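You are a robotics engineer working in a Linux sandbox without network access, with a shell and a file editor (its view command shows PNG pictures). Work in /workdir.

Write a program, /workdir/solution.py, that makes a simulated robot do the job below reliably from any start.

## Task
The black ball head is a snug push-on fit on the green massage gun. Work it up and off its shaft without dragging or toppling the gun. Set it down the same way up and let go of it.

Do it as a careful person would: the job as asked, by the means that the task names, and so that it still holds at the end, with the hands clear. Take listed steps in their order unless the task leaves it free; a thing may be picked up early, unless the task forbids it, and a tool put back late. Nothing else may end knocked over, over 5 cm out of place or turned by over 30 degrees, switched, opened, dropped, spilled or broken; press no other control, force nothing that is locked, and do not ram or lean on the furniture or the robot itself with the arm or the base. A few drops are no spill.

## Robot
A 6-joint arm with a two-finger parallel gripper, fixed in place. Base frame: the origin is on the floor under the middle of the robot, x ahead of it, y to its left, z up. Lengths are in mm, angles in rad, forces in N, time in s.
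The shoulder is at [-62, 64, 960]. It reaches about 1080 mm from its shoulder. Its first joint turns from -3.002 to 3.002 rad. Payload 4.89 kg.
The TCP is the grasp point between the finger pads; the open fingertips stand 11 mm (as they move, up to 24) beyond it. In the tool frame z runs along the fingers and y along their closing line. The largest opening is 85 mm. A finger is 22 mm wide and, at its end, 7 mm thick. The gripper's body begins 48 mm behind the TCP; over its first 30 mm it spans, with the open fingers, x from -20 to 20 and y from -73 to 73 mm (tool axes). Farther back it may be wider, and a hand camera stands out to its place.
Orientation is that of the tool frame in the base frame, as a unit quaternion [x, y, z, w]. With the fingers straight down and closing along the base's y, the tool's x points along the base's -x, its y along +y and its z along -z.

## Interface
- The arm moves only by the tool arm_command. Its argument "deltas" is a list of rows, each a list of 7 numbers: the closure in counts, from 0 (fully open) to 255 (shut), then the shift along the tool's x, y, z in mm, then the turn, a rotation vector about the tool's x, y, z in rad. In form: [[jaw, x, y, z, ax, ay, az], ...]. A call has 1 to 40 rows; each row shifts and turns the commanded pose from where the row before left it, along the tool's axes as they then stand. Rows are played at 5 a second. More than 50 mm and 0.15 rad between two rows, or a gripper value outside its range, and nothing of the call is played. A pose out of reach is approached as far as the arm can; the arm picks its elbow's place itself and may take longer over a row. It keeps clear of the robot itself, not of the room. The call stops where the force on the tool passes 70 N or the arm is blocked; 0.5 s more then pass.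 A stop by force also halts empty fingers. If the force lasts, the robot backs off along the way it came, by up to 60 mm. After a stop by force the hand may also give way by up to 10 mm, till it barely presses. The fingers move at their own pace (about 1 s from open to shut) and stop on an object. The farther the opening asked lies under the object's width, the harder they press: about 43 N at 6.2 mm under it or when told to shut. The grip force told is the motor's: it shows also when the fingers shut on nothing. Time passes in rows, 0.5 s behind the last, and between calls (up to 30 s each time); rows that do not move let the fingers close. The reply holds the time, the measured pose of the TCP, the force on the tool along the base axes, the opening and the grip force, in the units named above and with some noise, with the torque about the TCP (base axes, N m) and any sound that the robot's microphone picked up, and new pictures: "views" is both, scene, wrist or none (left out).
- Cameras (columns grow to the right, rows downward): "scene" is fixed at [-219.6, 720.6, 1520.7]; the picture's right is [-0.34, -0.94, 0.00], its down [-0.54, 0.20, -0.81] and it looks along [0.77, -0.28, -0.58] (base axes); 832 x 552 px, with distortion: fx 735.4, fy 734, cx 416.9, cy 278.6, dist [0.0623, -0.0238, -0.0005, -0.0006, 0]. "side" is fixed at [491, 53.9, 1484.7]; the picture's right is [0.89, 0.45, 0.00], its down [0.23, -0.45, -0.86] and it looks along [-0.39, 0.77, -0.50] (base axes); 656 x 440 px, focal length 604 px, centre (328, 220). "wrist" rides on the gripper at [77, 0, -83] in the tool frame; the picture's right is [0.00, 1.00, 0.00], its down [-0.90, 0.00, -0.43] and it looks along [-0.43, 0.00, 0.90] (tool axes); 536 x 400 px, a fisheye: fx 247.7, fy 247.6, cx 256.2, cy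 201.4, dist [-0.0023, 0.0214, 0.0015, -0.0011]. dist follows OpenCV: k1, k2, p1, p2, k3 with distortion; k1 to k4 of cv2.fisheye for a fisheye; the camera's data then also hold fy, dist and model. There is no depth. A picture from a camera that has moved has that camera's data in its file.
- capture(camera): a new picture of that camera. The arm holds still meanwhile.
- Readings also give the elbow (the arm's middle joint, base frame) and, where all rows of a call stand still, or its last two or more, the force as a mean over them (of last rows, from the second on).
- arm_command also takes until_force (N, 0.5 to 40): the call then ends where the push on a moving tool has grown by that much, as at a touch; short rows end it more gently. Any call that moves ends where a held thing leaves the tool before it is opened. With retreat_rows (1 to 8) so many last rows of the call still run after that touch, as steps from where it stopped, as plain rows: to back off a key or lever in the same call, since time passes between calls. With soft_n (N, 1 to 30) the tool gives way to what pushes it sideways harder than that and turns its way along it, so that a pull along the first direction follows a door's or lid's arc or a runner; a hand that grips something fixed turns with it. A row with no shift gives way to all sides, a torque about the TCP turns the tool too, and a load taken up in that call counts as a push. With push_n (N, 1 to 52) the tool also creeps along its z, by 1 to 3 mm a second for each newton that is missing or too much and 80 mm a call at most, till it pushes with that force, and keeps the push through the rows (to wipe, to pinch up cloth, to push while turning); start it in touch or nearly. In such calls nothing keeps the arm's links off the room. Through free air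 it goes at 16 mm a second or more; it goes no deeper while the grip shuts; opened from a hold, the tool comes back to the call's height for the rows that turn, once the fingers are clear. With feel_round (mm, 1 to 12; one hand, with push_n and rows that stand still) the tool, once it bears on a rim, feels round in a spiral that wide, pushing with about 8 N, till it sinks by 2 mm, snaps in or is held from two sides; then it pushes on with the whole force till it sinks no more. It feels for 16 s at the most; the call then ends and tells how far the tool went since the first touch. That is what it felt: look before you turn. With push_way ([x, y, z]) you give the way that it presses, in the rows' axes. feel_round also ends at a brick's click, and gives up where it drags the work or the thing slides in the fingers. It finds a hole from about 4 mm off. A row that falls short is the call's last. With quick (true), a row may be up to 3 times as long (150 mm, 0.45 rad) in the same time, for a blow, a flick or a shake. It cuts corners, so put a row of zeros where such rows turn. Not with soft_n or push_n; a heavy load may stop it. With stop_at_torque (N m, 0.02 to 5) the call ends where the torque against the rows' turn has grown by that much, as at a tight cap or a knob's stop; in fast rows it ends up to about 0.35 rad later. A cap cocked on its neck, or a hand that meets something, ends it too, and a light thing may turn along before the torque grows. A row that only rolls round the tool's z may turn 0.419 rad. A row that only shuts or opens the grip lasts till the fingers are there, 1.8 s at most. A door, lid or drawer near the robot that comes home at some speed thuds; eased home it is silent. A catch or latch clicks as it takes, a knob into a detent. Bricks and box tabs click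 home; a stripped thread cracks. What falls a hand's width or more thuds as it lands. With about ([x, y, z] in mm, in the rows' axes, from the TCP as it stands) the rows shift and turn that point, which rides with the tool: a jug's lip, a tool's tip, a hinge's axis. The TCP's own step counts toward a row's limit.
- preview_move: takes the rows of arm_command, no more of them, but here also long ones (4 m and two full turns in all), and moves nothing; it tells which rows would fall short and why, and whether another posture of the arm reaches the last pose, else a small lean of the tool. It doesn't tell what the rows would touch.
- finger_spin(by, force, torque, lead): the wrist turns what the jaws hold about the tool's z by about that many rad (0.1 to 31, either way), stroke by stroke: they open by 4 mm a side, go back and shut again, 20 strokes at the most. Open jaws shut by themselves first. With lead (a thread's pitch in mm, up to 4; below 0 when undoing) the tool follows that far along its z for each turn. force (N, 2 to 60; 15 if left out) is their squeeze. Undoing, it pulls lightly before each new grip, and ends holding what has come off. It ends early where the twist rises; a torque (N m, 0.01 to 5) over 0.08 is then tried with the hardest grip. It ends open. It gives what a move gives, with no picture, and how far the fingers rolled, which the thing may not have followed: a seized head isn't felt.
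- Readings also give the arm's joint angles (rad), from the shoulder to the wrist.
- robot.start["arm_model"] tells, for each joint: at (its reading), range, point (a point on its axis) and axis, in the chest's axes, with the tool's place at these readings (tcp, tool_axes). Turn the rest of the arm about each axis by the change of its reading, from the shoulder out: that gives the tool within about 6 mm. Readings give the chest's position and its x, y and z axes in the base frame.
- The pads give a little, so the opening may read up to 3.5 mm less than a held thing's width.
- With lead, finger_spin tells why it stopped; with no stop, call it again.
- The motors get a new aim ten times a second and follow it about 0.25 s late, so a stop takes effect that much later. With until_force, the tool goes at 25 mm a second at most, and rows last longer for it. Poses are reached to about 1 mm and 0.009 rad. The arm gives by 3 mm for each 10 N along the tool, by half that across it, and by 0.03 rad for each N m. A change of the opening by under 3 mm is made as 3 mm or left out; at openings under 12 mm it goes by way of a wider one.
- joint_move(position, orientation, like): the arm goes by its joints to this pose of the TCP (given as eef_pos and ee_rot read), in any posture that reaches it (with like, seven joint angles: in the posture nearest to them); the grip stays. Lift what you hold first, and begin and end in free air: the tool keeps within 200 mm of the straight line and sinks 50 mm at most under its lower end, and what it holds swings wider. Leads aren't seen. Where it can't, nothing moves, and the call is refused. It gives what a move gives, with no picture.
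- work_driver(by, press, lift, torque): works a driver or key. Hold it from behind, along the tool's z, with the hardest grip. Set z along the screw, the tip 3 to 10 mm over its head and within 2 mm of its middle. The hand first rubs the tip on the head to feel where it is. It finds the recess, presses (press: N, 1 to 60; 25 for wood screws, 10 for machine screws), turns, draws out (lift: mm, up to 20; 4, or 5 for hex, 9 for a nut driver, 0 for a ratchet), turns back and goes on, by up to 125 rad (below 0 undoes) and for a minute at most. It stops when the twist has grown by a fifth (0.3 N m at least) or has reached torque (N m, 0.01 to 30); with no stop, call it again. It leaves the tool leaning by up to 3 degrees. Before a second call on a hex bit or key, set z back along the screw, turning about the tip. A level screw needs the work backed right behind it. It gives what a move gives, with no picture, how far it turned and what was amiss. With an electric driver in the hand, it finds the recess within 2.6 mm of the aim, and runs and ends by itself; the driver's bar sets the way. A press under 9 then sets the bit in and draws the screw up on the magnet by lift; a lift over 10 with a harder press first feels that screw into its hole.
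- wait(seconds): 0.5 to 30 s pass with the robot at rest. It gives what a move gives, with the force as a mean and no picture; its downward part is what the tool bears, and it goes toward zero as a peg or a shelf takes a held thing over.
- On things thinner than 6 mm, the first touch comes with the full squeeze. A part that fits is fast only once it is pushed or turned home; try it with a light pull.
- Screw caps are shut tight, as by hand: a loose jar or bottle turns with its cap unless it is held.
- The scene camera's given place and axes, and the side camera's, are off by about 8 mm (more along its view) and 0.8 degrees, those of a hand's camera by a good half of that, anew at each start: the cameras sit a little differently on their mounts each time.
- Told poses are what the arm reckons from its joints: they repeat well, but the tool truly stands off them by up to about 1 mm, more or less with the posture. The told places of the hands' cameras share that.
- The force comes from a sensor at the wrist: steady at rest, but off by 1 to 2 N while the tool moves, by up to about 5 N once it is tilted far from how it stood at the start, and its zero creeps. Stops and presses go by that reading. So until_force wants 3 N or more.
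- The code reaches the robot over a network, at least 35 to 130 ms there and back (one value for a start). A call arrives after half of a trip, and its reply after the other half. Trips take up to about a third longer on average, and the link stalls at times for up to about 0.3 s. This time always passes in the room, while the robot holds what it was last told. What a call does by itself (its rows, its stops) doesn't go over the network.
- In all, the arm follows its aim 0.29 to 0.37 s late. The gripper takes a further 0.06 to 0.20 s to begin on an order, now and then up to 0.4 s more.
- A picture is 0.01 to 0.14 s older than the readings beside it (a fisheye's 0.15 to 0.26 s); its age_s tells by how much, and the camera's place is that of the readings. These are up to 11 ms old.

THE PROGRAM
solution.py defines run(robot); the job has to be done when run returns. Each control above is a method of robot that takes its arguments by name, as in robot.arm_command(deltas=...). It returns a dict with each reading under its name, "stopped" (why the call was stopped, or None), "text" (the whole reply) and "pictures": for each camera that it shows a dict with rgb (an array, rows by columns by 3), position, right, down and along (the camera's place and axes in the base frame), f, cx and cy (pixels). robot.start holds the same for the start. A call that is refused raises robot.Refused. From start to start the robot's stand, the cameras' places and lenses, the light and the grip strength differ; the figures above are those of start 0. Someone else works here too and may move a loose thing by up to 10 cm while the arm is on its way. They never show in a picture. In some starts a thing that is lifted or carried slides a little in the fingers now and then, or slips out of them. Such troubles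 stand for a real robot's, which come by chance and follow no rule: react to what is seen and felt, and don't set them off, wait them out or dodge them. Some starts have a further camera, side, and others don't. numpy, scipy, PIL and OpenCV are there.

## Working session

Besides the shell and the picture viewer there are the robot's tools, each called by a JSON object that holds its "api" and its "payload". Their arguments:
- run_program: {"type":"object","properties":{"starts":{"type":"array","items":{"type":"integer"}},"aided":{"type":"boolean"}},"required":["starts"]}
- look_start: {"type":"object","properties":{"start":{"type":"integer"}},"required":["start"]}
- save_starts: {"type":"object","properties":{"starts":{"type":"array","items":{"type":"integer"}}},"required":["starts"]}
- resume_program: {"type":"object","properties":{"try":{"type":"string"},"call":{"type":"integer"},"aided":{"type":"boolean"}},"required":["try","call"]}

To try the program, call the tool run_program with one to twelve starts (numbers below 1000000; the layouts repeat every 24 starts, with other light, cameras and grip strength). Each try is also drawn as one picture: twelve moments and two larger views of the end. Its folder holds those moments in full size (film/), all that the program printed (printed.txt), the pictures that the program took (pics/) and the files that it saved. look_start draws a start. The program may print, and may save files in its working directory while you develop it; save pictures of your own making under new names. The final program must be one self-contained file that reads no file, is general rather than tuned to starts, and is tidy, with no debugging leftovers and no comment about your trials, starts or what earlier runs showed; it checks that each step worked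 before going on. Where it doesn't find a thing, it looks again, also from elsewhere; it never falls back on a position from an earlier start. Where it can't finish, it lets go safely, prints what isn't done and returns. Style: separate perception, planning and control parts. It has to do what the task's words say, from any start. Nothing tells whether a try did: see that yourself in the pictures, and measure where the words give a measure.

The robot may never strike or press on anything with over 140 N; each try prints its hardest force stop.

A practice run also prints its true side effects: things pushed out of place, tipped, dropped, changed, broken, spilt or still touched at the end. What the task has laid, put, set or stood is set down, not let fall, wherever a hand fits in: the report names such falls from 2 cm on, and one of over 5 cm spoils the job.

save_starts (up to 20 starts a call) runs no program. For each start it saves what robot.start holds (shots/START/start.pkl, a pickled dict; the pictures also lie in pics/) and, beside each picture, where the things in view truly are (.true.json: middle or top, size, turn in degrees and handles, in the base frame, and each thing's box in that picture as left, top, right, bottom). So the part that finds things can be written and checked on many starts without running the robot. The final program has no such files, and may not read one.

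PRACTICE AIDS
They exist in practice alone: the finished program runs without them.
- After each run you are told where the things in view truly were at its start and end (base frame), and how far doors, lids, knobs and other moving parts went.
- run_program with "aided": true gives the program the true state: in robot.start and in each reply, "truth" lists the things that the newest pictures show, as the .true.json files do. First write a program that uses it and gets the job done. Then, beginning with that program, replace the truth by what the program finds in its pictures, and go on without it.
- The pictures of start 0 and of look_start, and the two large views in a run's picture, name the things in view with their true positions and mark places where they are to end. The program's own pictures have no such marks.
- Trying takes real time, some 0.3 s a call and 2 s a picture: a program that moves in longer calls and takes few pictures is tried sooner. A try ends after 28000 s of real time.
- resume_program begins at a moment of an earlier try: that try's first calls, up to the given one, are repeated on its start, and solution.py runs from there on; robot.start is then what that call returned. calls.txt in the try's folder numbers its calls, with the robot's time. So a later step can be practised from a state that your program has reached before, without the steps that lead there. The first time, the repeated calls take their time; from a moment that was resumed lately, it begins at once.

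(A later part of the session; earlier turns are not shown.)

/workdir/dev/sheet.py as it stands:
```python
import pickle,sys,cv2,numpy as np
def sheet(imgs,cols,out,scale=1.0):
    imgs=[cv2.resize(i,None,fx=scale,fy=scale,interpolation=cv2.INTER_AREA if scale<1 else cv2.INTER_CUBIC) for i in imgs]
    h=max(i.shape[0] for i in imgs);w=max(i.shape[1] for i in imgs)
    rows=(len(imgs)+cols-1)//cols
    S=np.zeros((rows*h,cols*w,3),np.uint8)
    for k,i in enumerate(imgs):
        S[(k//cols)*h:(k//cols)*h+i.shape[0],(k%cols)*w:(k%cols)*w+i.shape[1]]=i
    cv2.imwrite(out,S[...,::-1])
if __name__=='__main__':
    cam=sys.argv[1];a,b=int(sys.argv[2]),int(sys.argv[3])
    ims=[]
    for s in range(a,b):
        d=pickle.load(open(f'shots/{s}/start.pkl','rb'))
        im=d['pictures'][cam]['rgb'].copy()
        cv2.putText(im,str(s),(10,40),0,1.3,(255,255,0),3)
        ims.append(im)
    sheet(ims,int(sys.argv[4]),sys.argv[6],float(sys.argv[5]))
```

View /workdir/dev/a.png

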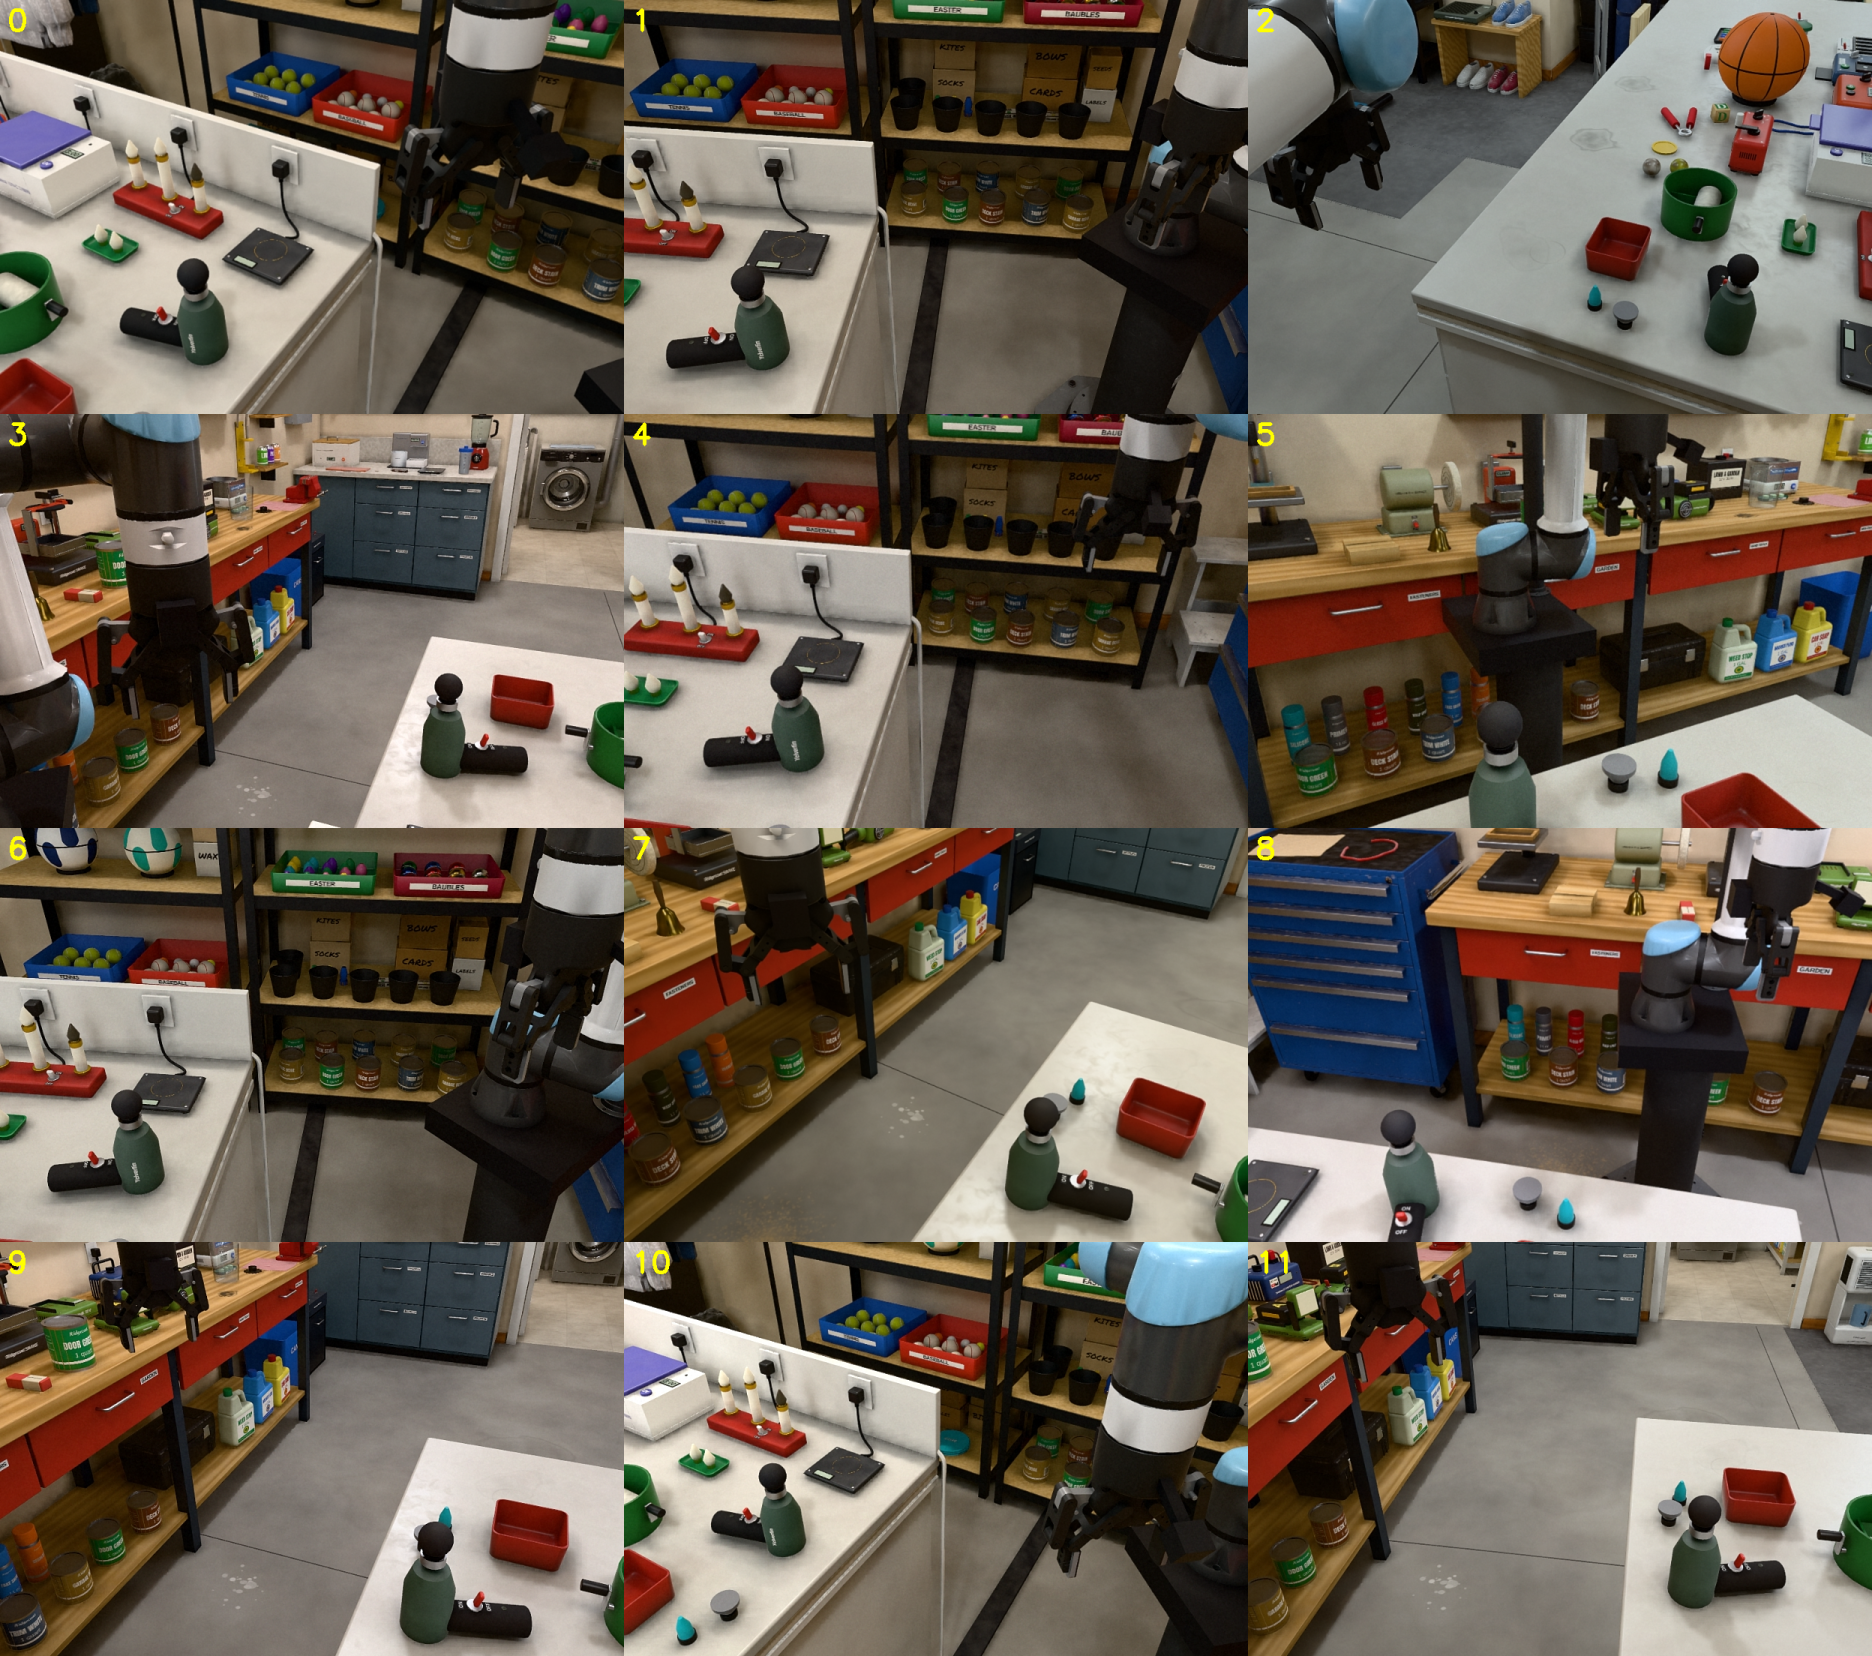

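View /workdir/dev/b.png

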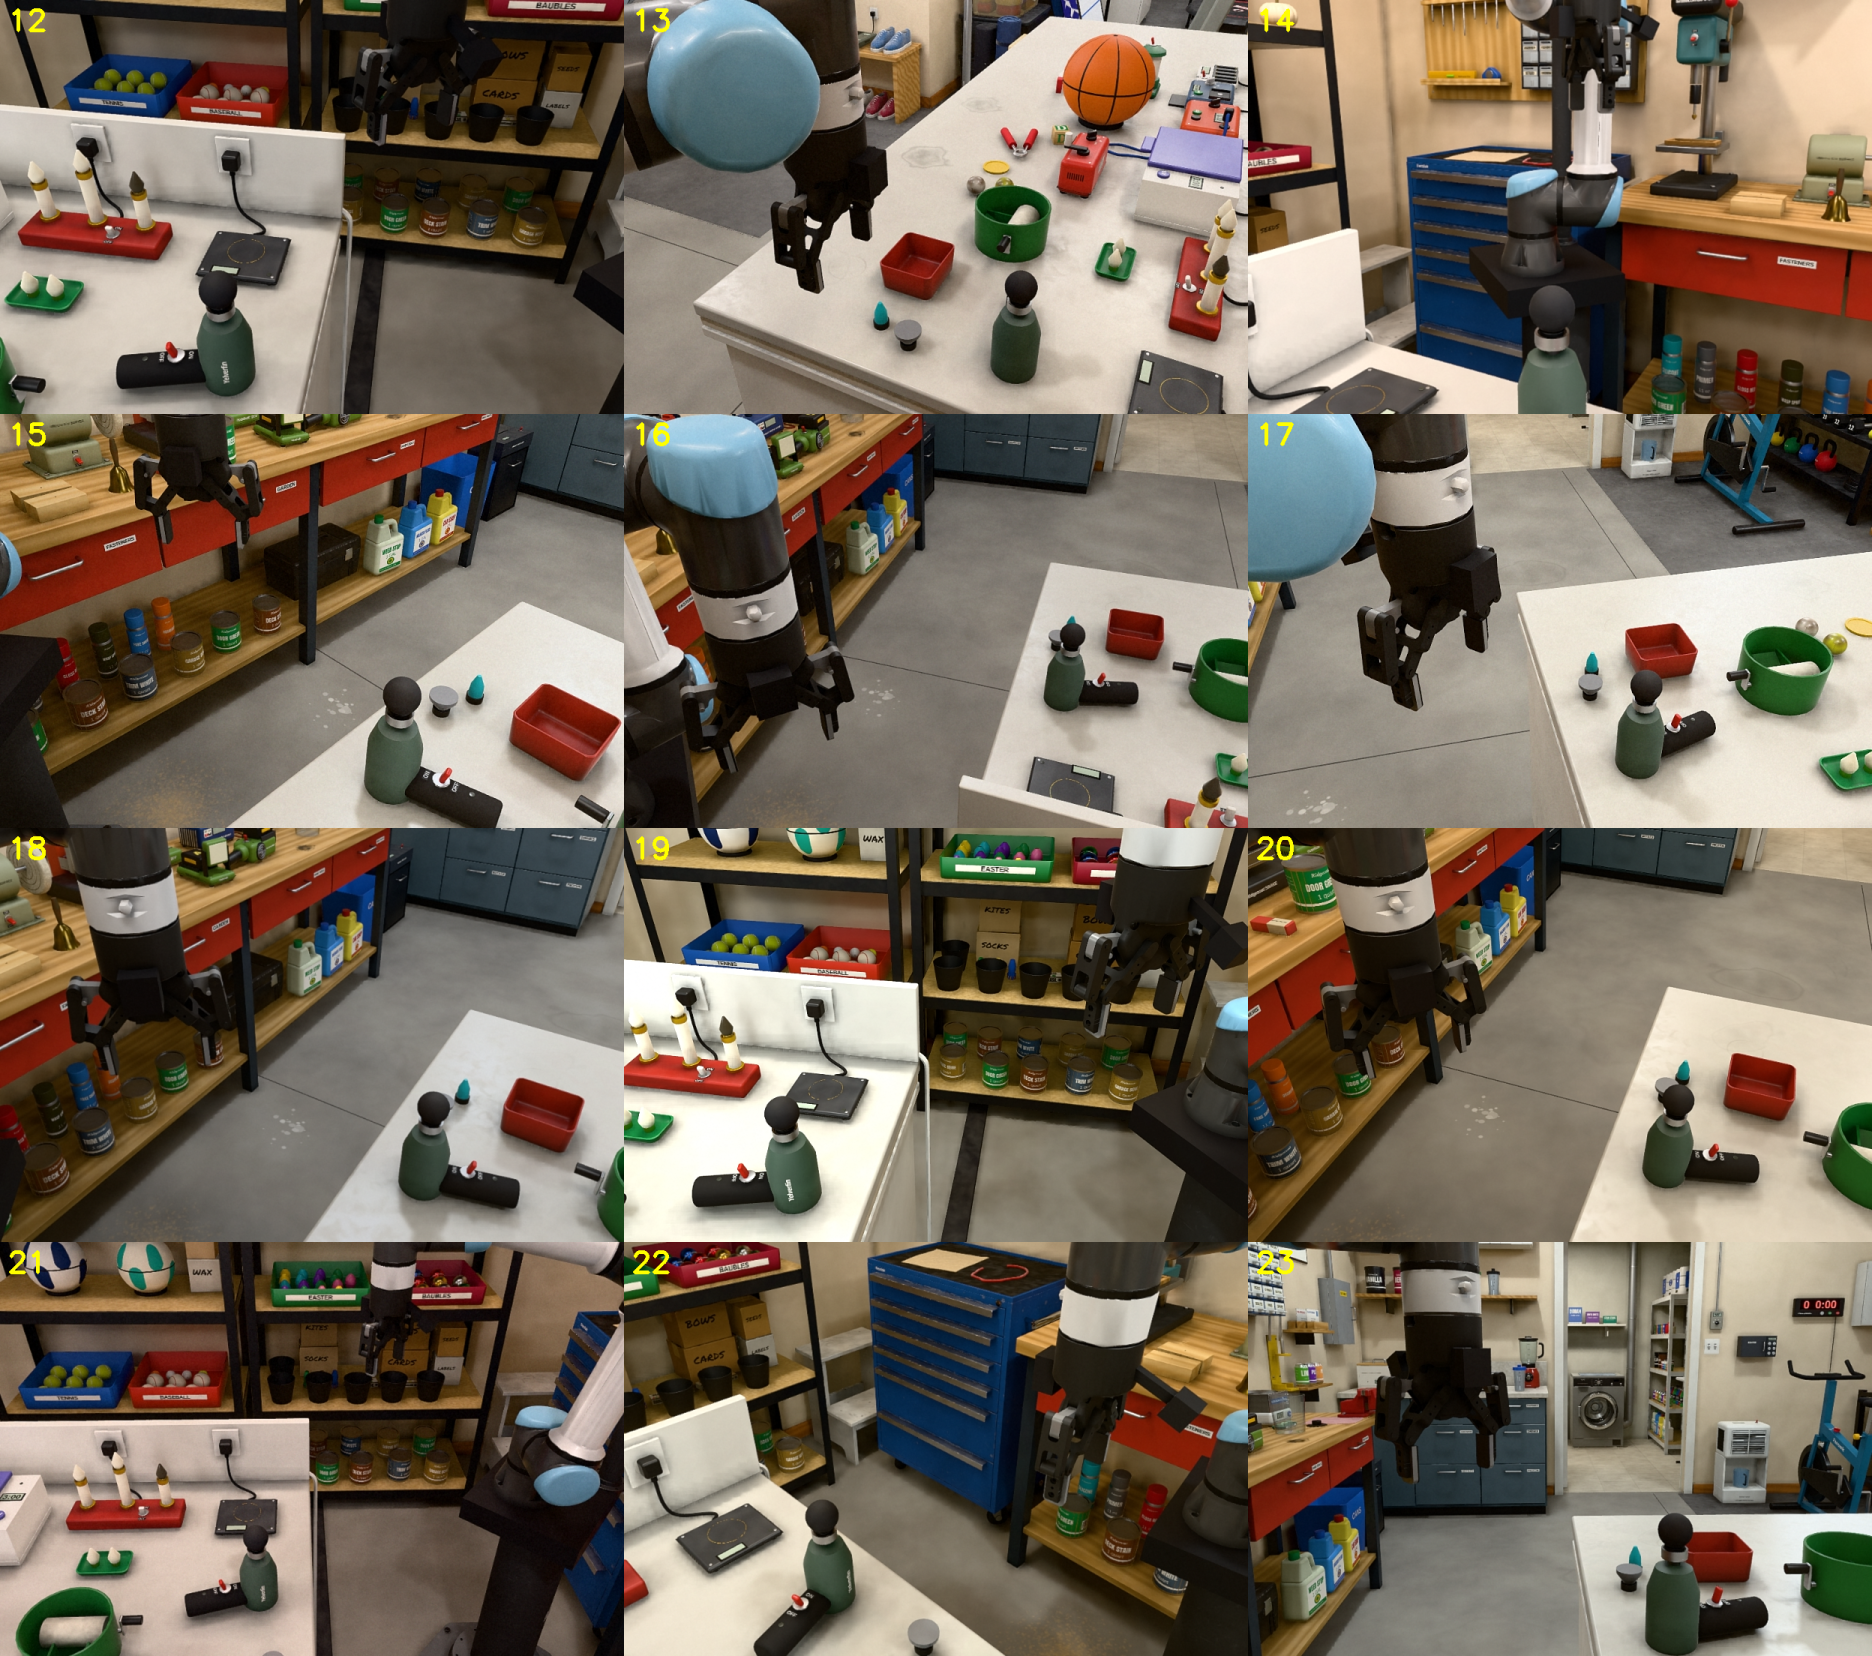

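```bash
cd /workdir; python3 dev/sheet.py wrist 0 12 4 0.85 dev/a.png; cat > dev/zoom.py <<'E'
import pickle,json,sys,cv2,numpy as np
sys.path.insert(0,'dev')
from sheet import sheet
ims=[]
for s in [5,14,23,29,32,35,15,12]:
    d=pickle.load(open(f'shots/{s}/start.pkl','rb'))
    t=json.load(open(f'shots/{s}/pics/000_scene.true.json'))['things'][0]['box']
    cx,cy=(t[0]+t[2])//2,(t[1]+t[3])//2
    im=np.pad(d['pictures']['scene']['rgb'],((100,100),(100,100),(0,0)))
    c=im[cy+100-75:cy+100+75,cx+100-55:cx+100+55].astype(np.float32)/255
    ims.append((c**0.6*255).astype(np.uint8))
sheet(ims,4,'dev/b.png',4)
E
python3 dev/zoom.py
```

```text
(no output)
```

View /workdir/dev/a.png

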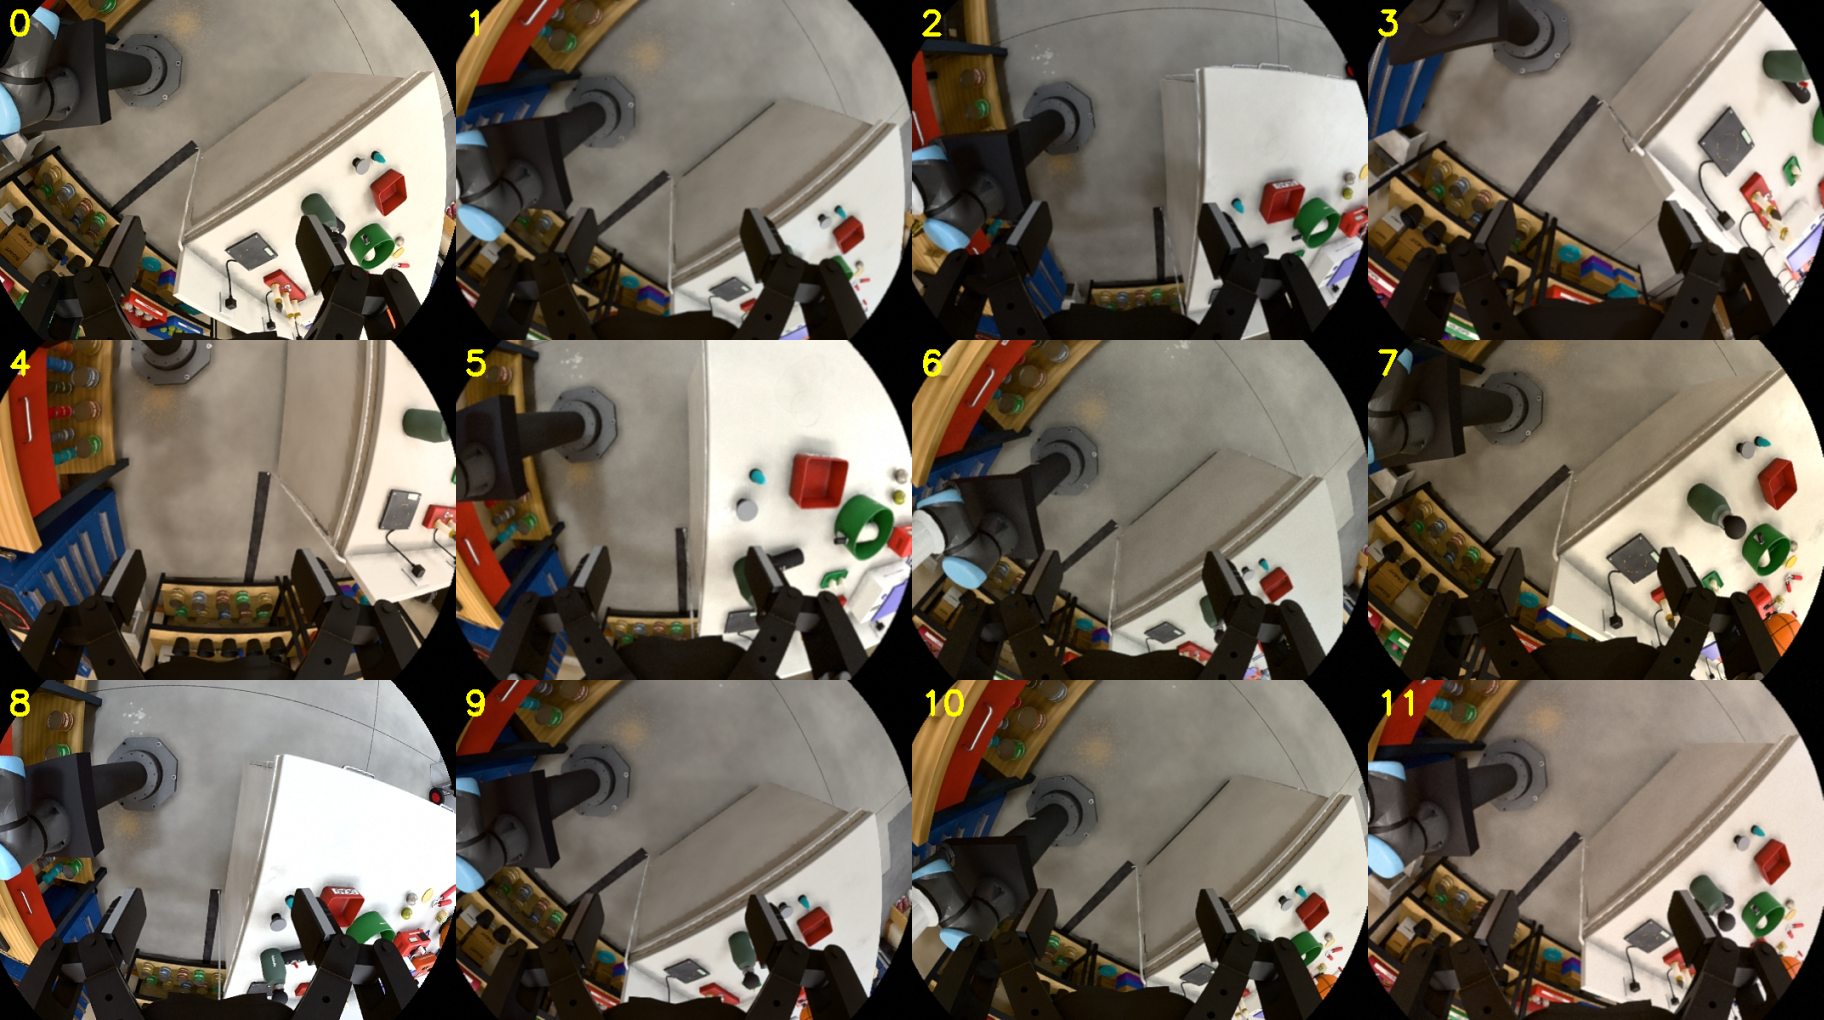

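View /workdir/dev/b.png

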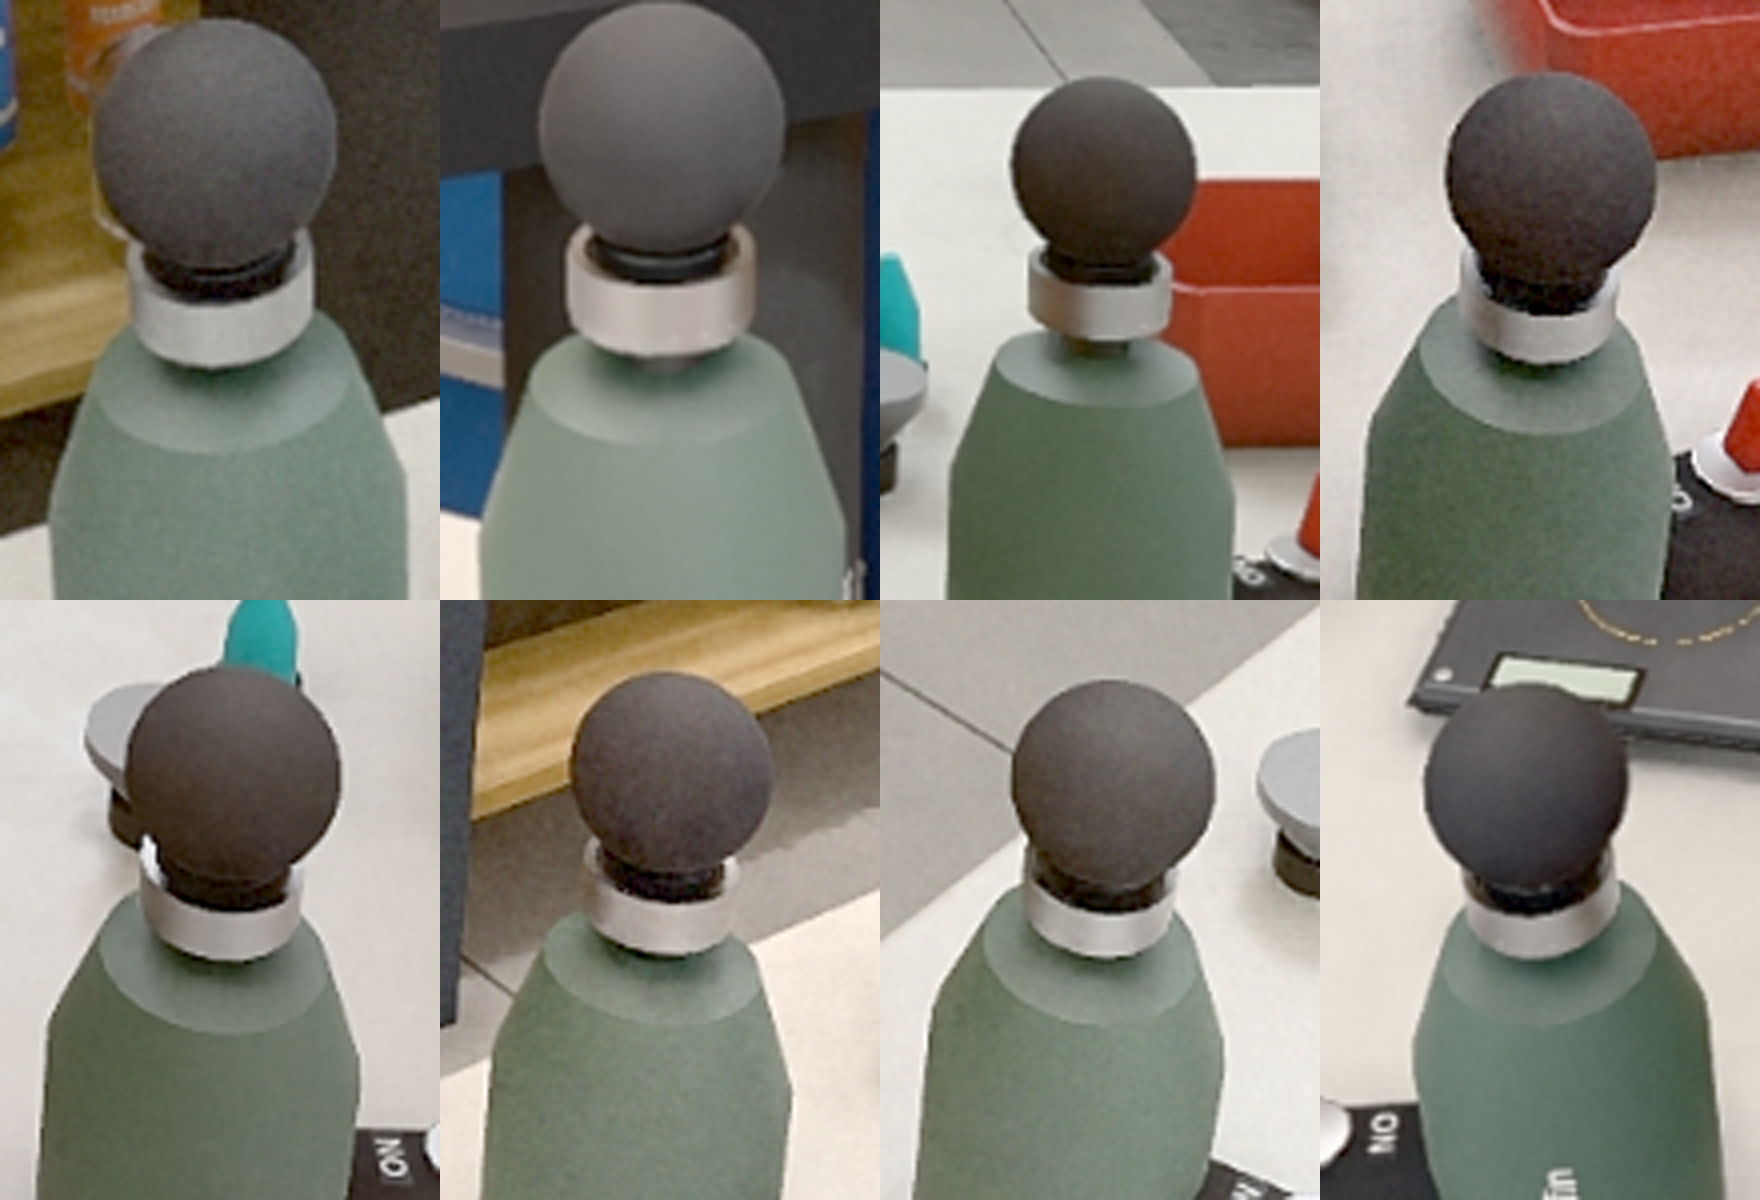

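```bash
cd /workdir; cat > dev/base.py <<'E'
import numpy as np, pickle
from scipy.spatial.transform import Rotation as Rot
np.set_printoptions(precision=2, suppress=True, linewidth=200)

def down(yaw):
    return Rot.from_euler('z', yaw) * Rot.from_quat([0, 1, 0, 0])

class Arm:
    def __init__(s, robot):
        s.r = robot; s.last = robot.start; s.jaw = 0
        s.sync()
    def sync(s):
        s.p = np.array(s.last['eef_pos'], float); s.R = Rot.from_quat(s.last['ee_rot'])
    @property
    def pos(s): return np.array(s.last['eef_pos'])
    def rows(s, way, step=30, turn=0.12):
        rows = []; p, R = s.p, s.R
        for q, Q in way:
            q = np.array(q, float)
            rv = (R.inv() * Q).as_rotvec()
            n = int(max(1, np.ceil(np.linalg.norm(q - p) / step), np.ceil(np.linalg.norm(rv) / turn)))
            d = (q - p) / n
            for i in range(n):
                rows.append([s.jaw, *R.inv().apply(d), *(rv / n)])
                R = R * Rot.from_rotvec(rv / n)
            p = q
        s.p, s.R = p, R
        return [[float(x) for x in r] for r in rows]
    def go(s, p=None, R=None, step=30, turn=0.12, still=0, tag='', **kw):
        rows = s.rows([(s.p if p is None else p, s.R if R is None else R)], step, turn)
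        rows += [[s.jaw, 0, 0, 0, 0, 0, 0]] * still
        return s.play(rows, tag, **kw)
    def play(s, rows, tag='', **kw):
        for i in range(0, len(rows), 40):
            s.last = s.r.arm_command(deltas=rows[i:i + 40], **kw)
        s.log(tag)
        return s.last
    def log(s, tag=''):
        l = s.last
        e = (Rot.from_quat(l['ee_rot']) * Rot.from_quat([0,1,0,0]).inv()).as_rotvec()
        tr = {t['name']: t for t in l.get('truth', [])} if isinstance(l.get('truth'), list) else {}
        ex = ''
        for n in ('ball massage head', 'massage gun', 'massage gun piston'):
            if n in tr:
                t = tr[n]; ex += f" | {n[-6:]} {t['centre']} " + (f"y{t['yaw']} t{t['tilt']}" if 'yaw' in t else f"now{t['now']}")
        print(f"{tag:8s} t={l['clock']:.1f} p={s.pos} r={np.round(e,3).tolist()} F={l['ft_force']} T={l['ft_torque']} w={l['gripper_width']} g={l['grip_force']} {l['stopped'] or ''}{ex}")
    def grip(s, jaw, n=6, **kw):
        s.jaw = jaw
        return s.play([[jaw, 0, 0, 0, 0, 0, 0]] * n, 'grip', **kw)

def truth(rep, name):
    for t in rep['truth']:
        if t['name'] == name: return t
E
cat > dev/exp1.py <<'E'
def run(robot):
    a = Arm(robot)
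    print(type(robot.start['truth']), robot.start['truth'])
    c = np.array(truth(robot.start, 'massage gun piston')['centre'], float)
    yaw = np.arctan2(c[1], c[0])
    R = down(yaw)
    a.go([c[0], c[1], 1200], R, still=2, tag='above', views='both')
    a.go([c[0], c[1], 1120], R, still=2, tag='above', views='both')
    a.go([c[0], c[1], 1060], R, still=2, tag='above', views='both')
    c = np.array(truth(a.last, 'massage gun piston')['centre'], float)
    a.go([c[0], c[1], 1014], R, step=10, still=3, tag='at', views='both')
    print(a.last['text'])
    a.grip(255, 8, views='both')
    print(a.last['text'])
    for i in range(22):
        a.go(a.p + [0, 0, 1.5], still=3, tag='pull', views='scene')
    print(a.last['text'])
    a.go(still=1, views='both')
E
cat dev/base.py dev/exp1.py > solution.py
```

```text
(no output)
```

{"api": "run_program", "payload": {"starts": [0,15], "aided": true}}

```text
start 0: the program ran to its end; ended at 48 s after 28 calls; force stops 0; side effects: massager was pushed out of place; head ball is still touched; picture: runs/003_start0/film.png
truly, at the start (base frame, mm): massage gun piston middle [363.0, 688.0, 978.0], slid to -0.0 (shut 0.0, open 8.0); ball massage head middle [363.0, 688.0, 1009.0], turned -52.0 degrees
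truly, at the end (base frame, mm): massage gun piston middle [361.0, 685.0, 1006.0], slid to 8.0 (shut 0.0, open 8.0); ball massage head middle [363.0, 688.0, 1040.0], turned -52.0 degrees; massage gun middle [386.0, 716.0, 929.0], turned 143.0 degrees; massage gun power switch middle [396.0, 729.0, 929.0], turned to -0.0 degrees (shut 0.0, open 36.0); flat massage head middle [241.0, 795.0, 877.0], turned -52.0 degrees; bullet massage head middle [219.0, 854.0, 884.0], turned -52.0 degrees; massage gun charger middle [531.0, 539.0, 868.0], turned -142.0 degrees; dead battery tub middle [322.0, 935.0, 887.0], turned -142.0 degrees; blackened candle bulb middle [682.0, 630.0, 978.0], turned -52.0 degrees; golf ball washer crank middle [539.0, 943.0, 897.0], turned to 0.0 degrees (shut 0.0, open 360.0); spare candle bulb middle [647.0, 796.0, 887.0], turned -52.0 degrees; right candle middle [682.0, 630.0, 925.0], turned to -0.0 degrees (shut -6.0, open 6.0); golf ball washer middle [531.0, 959.0, 903.0], turned -142.0 degrees; massage gun charger plug middle [644.0, 475.0, 975.0], turned -142.0 degrees; window candle bridge power switch middle [697.0, 683.0, 902.0], turned to -0.0 degrees (shut 0.0, open 36.0); massage gun charger cord middle [613.0, 474.0, 887.0]
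truly, parts that move: massage gun piston slides from 0 (shut) to 8 (open) mm: -0 at the start, -0 to 8 on the way, 8 at the end; massage gun power switch turns from 0 (shut) to 36 (open) degrees: -0 at the start, -0 to -0 on the way, -0 at the end; right candle turns from -6 (shut) to 6 (open) degrees: -0 at the start, -0 to -0 on the way, -0 at the end; golf ball washer crank turns from 0 (shut) to 360 (open) degrees: 0 at the start, 0 to 0 on the way, 0 at the end; window candle bridge power switch turns from 0 (shut) to 36 (open) degrees: -0 at the start, -0 to -0 on the way, -0 at the end
 | ge gun [389.0, 720.0, 920.0] y143.0 t6 | piston [362.0, 686.0, 996.0] now8.0
pull     t=37.5 p=[ 363.2  688.4 1034.9] r=[0.0, 0.002, 1.082] F=[-0.2, 0.2, -8.8] T=[-0.05, -0.01, -0.02] w=43.8 g=40.3  | e head [363.0, 688.0, 1030.0] y-52.0 t2 | ge gun [389.0, 720.0, 921.0] y143.0 t6 | piston [362.0, 686.0, 997.0] now8.0
pull     t=39.1 p=[ 363.3  688.4 1036.2] r=[0.0, 0.004, 1.082] F=[-0.7, 0.0, -8.7] T=[-0.02, -0.06, -0.02] w=43.8 g=40.7  | e head [363.0, 688.0, 1031.0] y-52.0 t2 | ge gun [388.0, 719.0, 922.0] y143.0 t7 | piston [362.0, 687.0, 998.0] now8.0
pull     t=40.6 p=[ 362.9  688.  1038. ] r=[0.0, 0.004, 1.082] F=[-0.4, 0.0, -8.3] T=[-0.07, 0.01, -0.01] w=43.8 g=40.4  | e head [363.0, 688.0, 1033.0] y-52.0 t2 | ge gun [387.0, 718.0, 923.0] y143.0 t7 | piston [362.0, 686.0, 1000.0] now8.0
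pull     t=42.2 p=[ 362.8  688.3 1039.3] r=[0.0, 0.004, 1.082] F=[-0.3, 0.0, -8.8] T=[-0.06, 0.01, -0.01] w=43.8 g=39.9  | e head [363.0, 688.0, 1034.0] y-52.0 t3 | ge gun [387.0, 718.0, 924.0] y143.0 t8 | piston [362.0, 686.0, 1001.0] now8.0
pull     t=43.7 p=[ 362.8  688.6 1041.4] r=[0.0, 0.004, 1.082] F=[-0.5, 0.0, -8.2] T=[-0.06, -0.02, -0.02] w=43.8 g=40.8  | e head [363.0, 688.0, 1036.0] y-52.0 t3 | ge gun [387.0, 717.0, 926.0] y143.0 t8 | piston [362.0, 686.0, 1003.0] now8.0
pull     t=45.3 p=[ 363.1  688.6 1042.7] r=[0.0, 0.004, 1.082] F=[-0.1, 0.0, -8.6] T=[-0.05, 0.04, -0.02] w=43.8 g=39.7  | e head [363.0, 688.0, 1038.0] y-52.0 t3 | ge gun [387.0, 717.0, 927.0] y143.0 t8 | piston [362.0, 686.0, 1004.0] now8.0
pull     t=46.9 p=[ 362.7  688.1 1044.2] r=[0.0, 0.004, 1.082] F=[-0.2, 0.0, -8.7] T=[-0.03, 0.02, -0.01] w=43.8 g=40.9  | e head [363.0, 688.0, 1039.0] y-52.0 t3 | ge gun [386.0, 716.0, 929.0] y143.0 t9 | piston [361.0, 686.0, 1006.0] now8.0
clock: 46.9
eef_pos: [362.7, 688.1, 1044.2]
ee_rot: [-0.515, 0.857, 0.0, -0.002]
ft_force: [-0.2, 0.0, -8.7]
mean force: [-0.18, -0.06, -8.67]
ft_torque: [-0.03, 0.02, -0.01]
gripper_width: 43.8
grip_force: 40.9
joint angles: [0.977, 0.625, 0.0, 0.99, 1.613, 1.569, -0.105]
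elbow: [193.9, 210.2, 1305.1]
joints allow a turn about the tool's z of: [3.142, -2.793]
chest position: [0.2, 0.2, 960.0]
chest axes: [[1.0, 0.0, -0.0001], [0.0, 1.0, -0.0002], [0.0001, 0.0002, 1.0]]
         t=48.0 p=[ 362.7  688.1 1044.2] r=[0.0, 0.004, 1.082] F=[-0.2, 0.1, -8.6] T=[-0.05, 0.02, -0.02] w=43.8 g=39.8  | e head [363.0, 688.0, 1040.0] y-52.0 t3 | ge gun [386.0, 716.0, 929.0] y143.0 t9 | piston [361.0, 685.0, 1006.0] now8.0

start 15: the program ran to its end; ended at 50 s after 28 calls; force stops 0; side effects: head ball is still touched; picture: runs/003_start15/film.png
truly, at the start (base frame, mm): massage gun piston middle [206.0, 762.0, 978.0], slid to -0.0 (shut 0.0, open 8.0); ball massage head middle [206.0, 762.0, 1009.0], turned -39.0 degrees; massage gun middle [227.0, 808.0, 915.0], turned 156.0 degrees; massage gun power switch middle [233.0, 822.0, 917.0], turned to -0.0 degrees (shut 0.0, open 36.0); flat massage head middle [63.0, 838.0, 877.0], turned -39.0 degrees; massage gun charger middle [403.0, 655.0, 868.0], turned -129.0 degrees
truly, at the end (base frame, mm): massage gun piston middle [204.0, 758.0, 997.0], slid to 8.0 (shut 0.0, open 8.0); ball massage head middle [205.0, 759.0, 1032.0], turned -39.0 degrees; massage gun middle [222.0, 796.0, 921.0], turned 156.0 degrees; massage gun power switch middle [228.0, 810.0, 922.0], turned to -0.0 degrees (shut 0.0, open 36.0); flat massage head middle [63.0, 838.0, 877.0], turned -39.0 degrees; bullet massage head middle [29.0, 892.0, 884.0], turned -39.0 degrees; massage gun charger middle [403.0, 655.0, 868.0], turned -129.0 degrees; dead battery tub middle [110.0, 993.0, 887.0], turned -129.0 degrees; blackened candle bulb middle [530.0, 778.0, 978.0], turned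 -39.0 degrees; golf ball washer crank middle [320.0, 1050.0, 897.0], turned to 0.0 degrees (shut 0.0, open 360.0); spare candle bulb middle [458.0, 931.0, 887.0], turned -39.0 degrees; right candle middle [530.0, 778.0, 925.0], turned to -0.0 degrees (shut -6.0, open 6.0); golf ball washer middle [308.0, 1064.0, 903.0], turned -129.0 degrees; massage gun charger plug middle [528.0, 618.0, 975.0], turned -129.0 degrees; window candle bridge power switch middle [533.0, 833.0, 902.0], turned to -0.0 degrees (shut 0.0, open 36.0); massage gun charger cord middle [498.0, 610.0, 887.0]
truly, parts that move: massage gun piston slides from 0 (shut) to 8 (open) mm: -0 at the start, -0 to 8 on the way, 8 at the end; massage gun power switch turns from 0 (shut) to 36 (open) degrees: -0 at the start, -0 to -0 on the way, -0 at the end; right candle turns from -6 (shut) to 6 (open) degrees: -0 at the start, -0 to -0 on the way, -0 at the end; golf ball washer crank turns from 0 (shut) to 360 (open) degrees: 0 at the start, 0 to 0 on the way, 0 at the end; window candle bridge power switch turns from 0 (shut) to 36 (open) degrees: -0 at the start, -0 to -0 on the way, -0 at the end
021.0] y-39.0 t1 | ge gun [225.0, 802.0, 915.0] y156.0 t2 | piston [205.0, 759.0, 988.0] now8.0
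pull     t=39.4 p=[ 205.8  762.5 1036.1] r=[0.0, -0.004, 1.304] F=[0.3, 0.6, -8.4] T=[-0.04, 0.05, 0.01] w=43.7 g=35.3  | e head [205.0, 759.0, 1023.0] y-39.0 t1 | ge gun [224.0, 802.0, 916.0] y156.0 t3 | piston [205.0, 759.0, 989.0] now8.0
pull     t=41.0 p=[ 206.   762.8 1037.5] r=[0.0, -0.006, 1.304] F=[-0.2, -0.4, -8.1] T=[0.09, -0.03, 0.0] w=43.7 g=36.4  | e head [205.0, 759.0, 1025.0] y-39.0 t1 | ge gun [224.0, 801.0, 917.0] y156.0 t4 | piston [205.0, 759.0, 991.0] now8.0
pull     t=42.6 p=[ 206.   763.1 1039.1] r=[0.0, -0.004, 1.304] F=[0.2, 0.0, -7.7] T=[0.02, 0.04, -0.01] w=43.7 g=36.1  | e head [205.0, 760.0, 1026.0] y-39.0 t1 | ge gun [224.0, 800.0, 918.0] y156.0 t4 | piston [205.0, 759.0, 992.0] now8.0
pull     t=44.2 p=[ 206.1  762.4 1040.4] r=[0.0, -0.004, 1.304] F=[0.0, -0.3, -8.6] T=[0.06, 0.03, -0.01] w=43.7 g=35.5  | e head [205.0, 759.0, 1028.0] y-39.0 t1 | ge gun [224.0, 799.0, 919.0] y156.0 t5 | piston [205.0, 758.0, 993.0] now8.0
pull     t=45.9 p=[ 206.3  762.6 1041.6] r=[0.0, -0.004, 1.304] F=[0.5, -0.3, -8.3] T=[0.05, 0.09, -0.01] w=43.7 g=36.2  | e head [205.0, 759.0, 1029.0] y-39.0 t0 | ge gun [223.0, 798.0, 920.0] y156.0 t5 | piston [205.0, 758.0, 995.0] now8.0
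pull     t=47.5 p=[ 206.5  762.8 1043.1] r=[0.0, -0.002, 1.304] F=[0.0, 0.1, -8.9] T=[-0.04, 0.03, 0.0] w=43.7 g=35.7  | e head [205.0, 759.0, 1030.0] y-39.0 t0 | ge gun [223.0, 798.0, 920.0] y156.0 t6 | piston [205.0, 758.0, 996.0] now8.0
pull     t=49.1 p=[ 205.5  763.1 1044.3] r=[0.0, -0.002, 1.304] F=[0.0, -0.7, -9.0] T=[0.08, 0.01, -0.01] w=43.7 g=35.6  | e head [204.0, 759.0, 1032.0] y-39.0 t0 | ge gun [222.0, 797.0, 921.0] y156.0 t6 | piston [204.0, 758.0, 997.0] now8.0
clock: 49.1
eef_pos: [205.5, 763.1, 1044.3]
ee_rot: [-0.607, 0.795, 0.0, 0.001]
ft_force: [0.0, -0.7, -9.0]
mean force: [0.07, -0.82, -9.15]
ft_torque: [0.08, 0.01, -0.01]
gripper_width: 43.7
grip_force: 35.6
joint angles: [1.21, 0.696, 0.0, 0.876, 1.574, 1.573, -0.094]
elbow: [150.1, 257.1, 1285.9]
joints allow a turn about the tool's z of: [3.142, -2.967]
chest position: [0.1, 0.1, 960.0]
chest axes: [[1.0, 0.0, -0.0001], [0.0, 1.0, -0.0002], [0.0001, 0.0002, 1.0]]
         t=50.3 p=[ 205.7  762.3 1044.5] r=[0.0, -0.004, 1.304] F=[0.2, -0.3, -8.6] T=[0.03, 0.05, -0.01] w=43.7 g=35.9  | e head [205.0, 759.0, 1032.0] y-39.0 t0 | ge gun [222.0, 796.0, 921.0] y156.0 t6 | piston [204.0, 758.0, 997.0] now8.0
```

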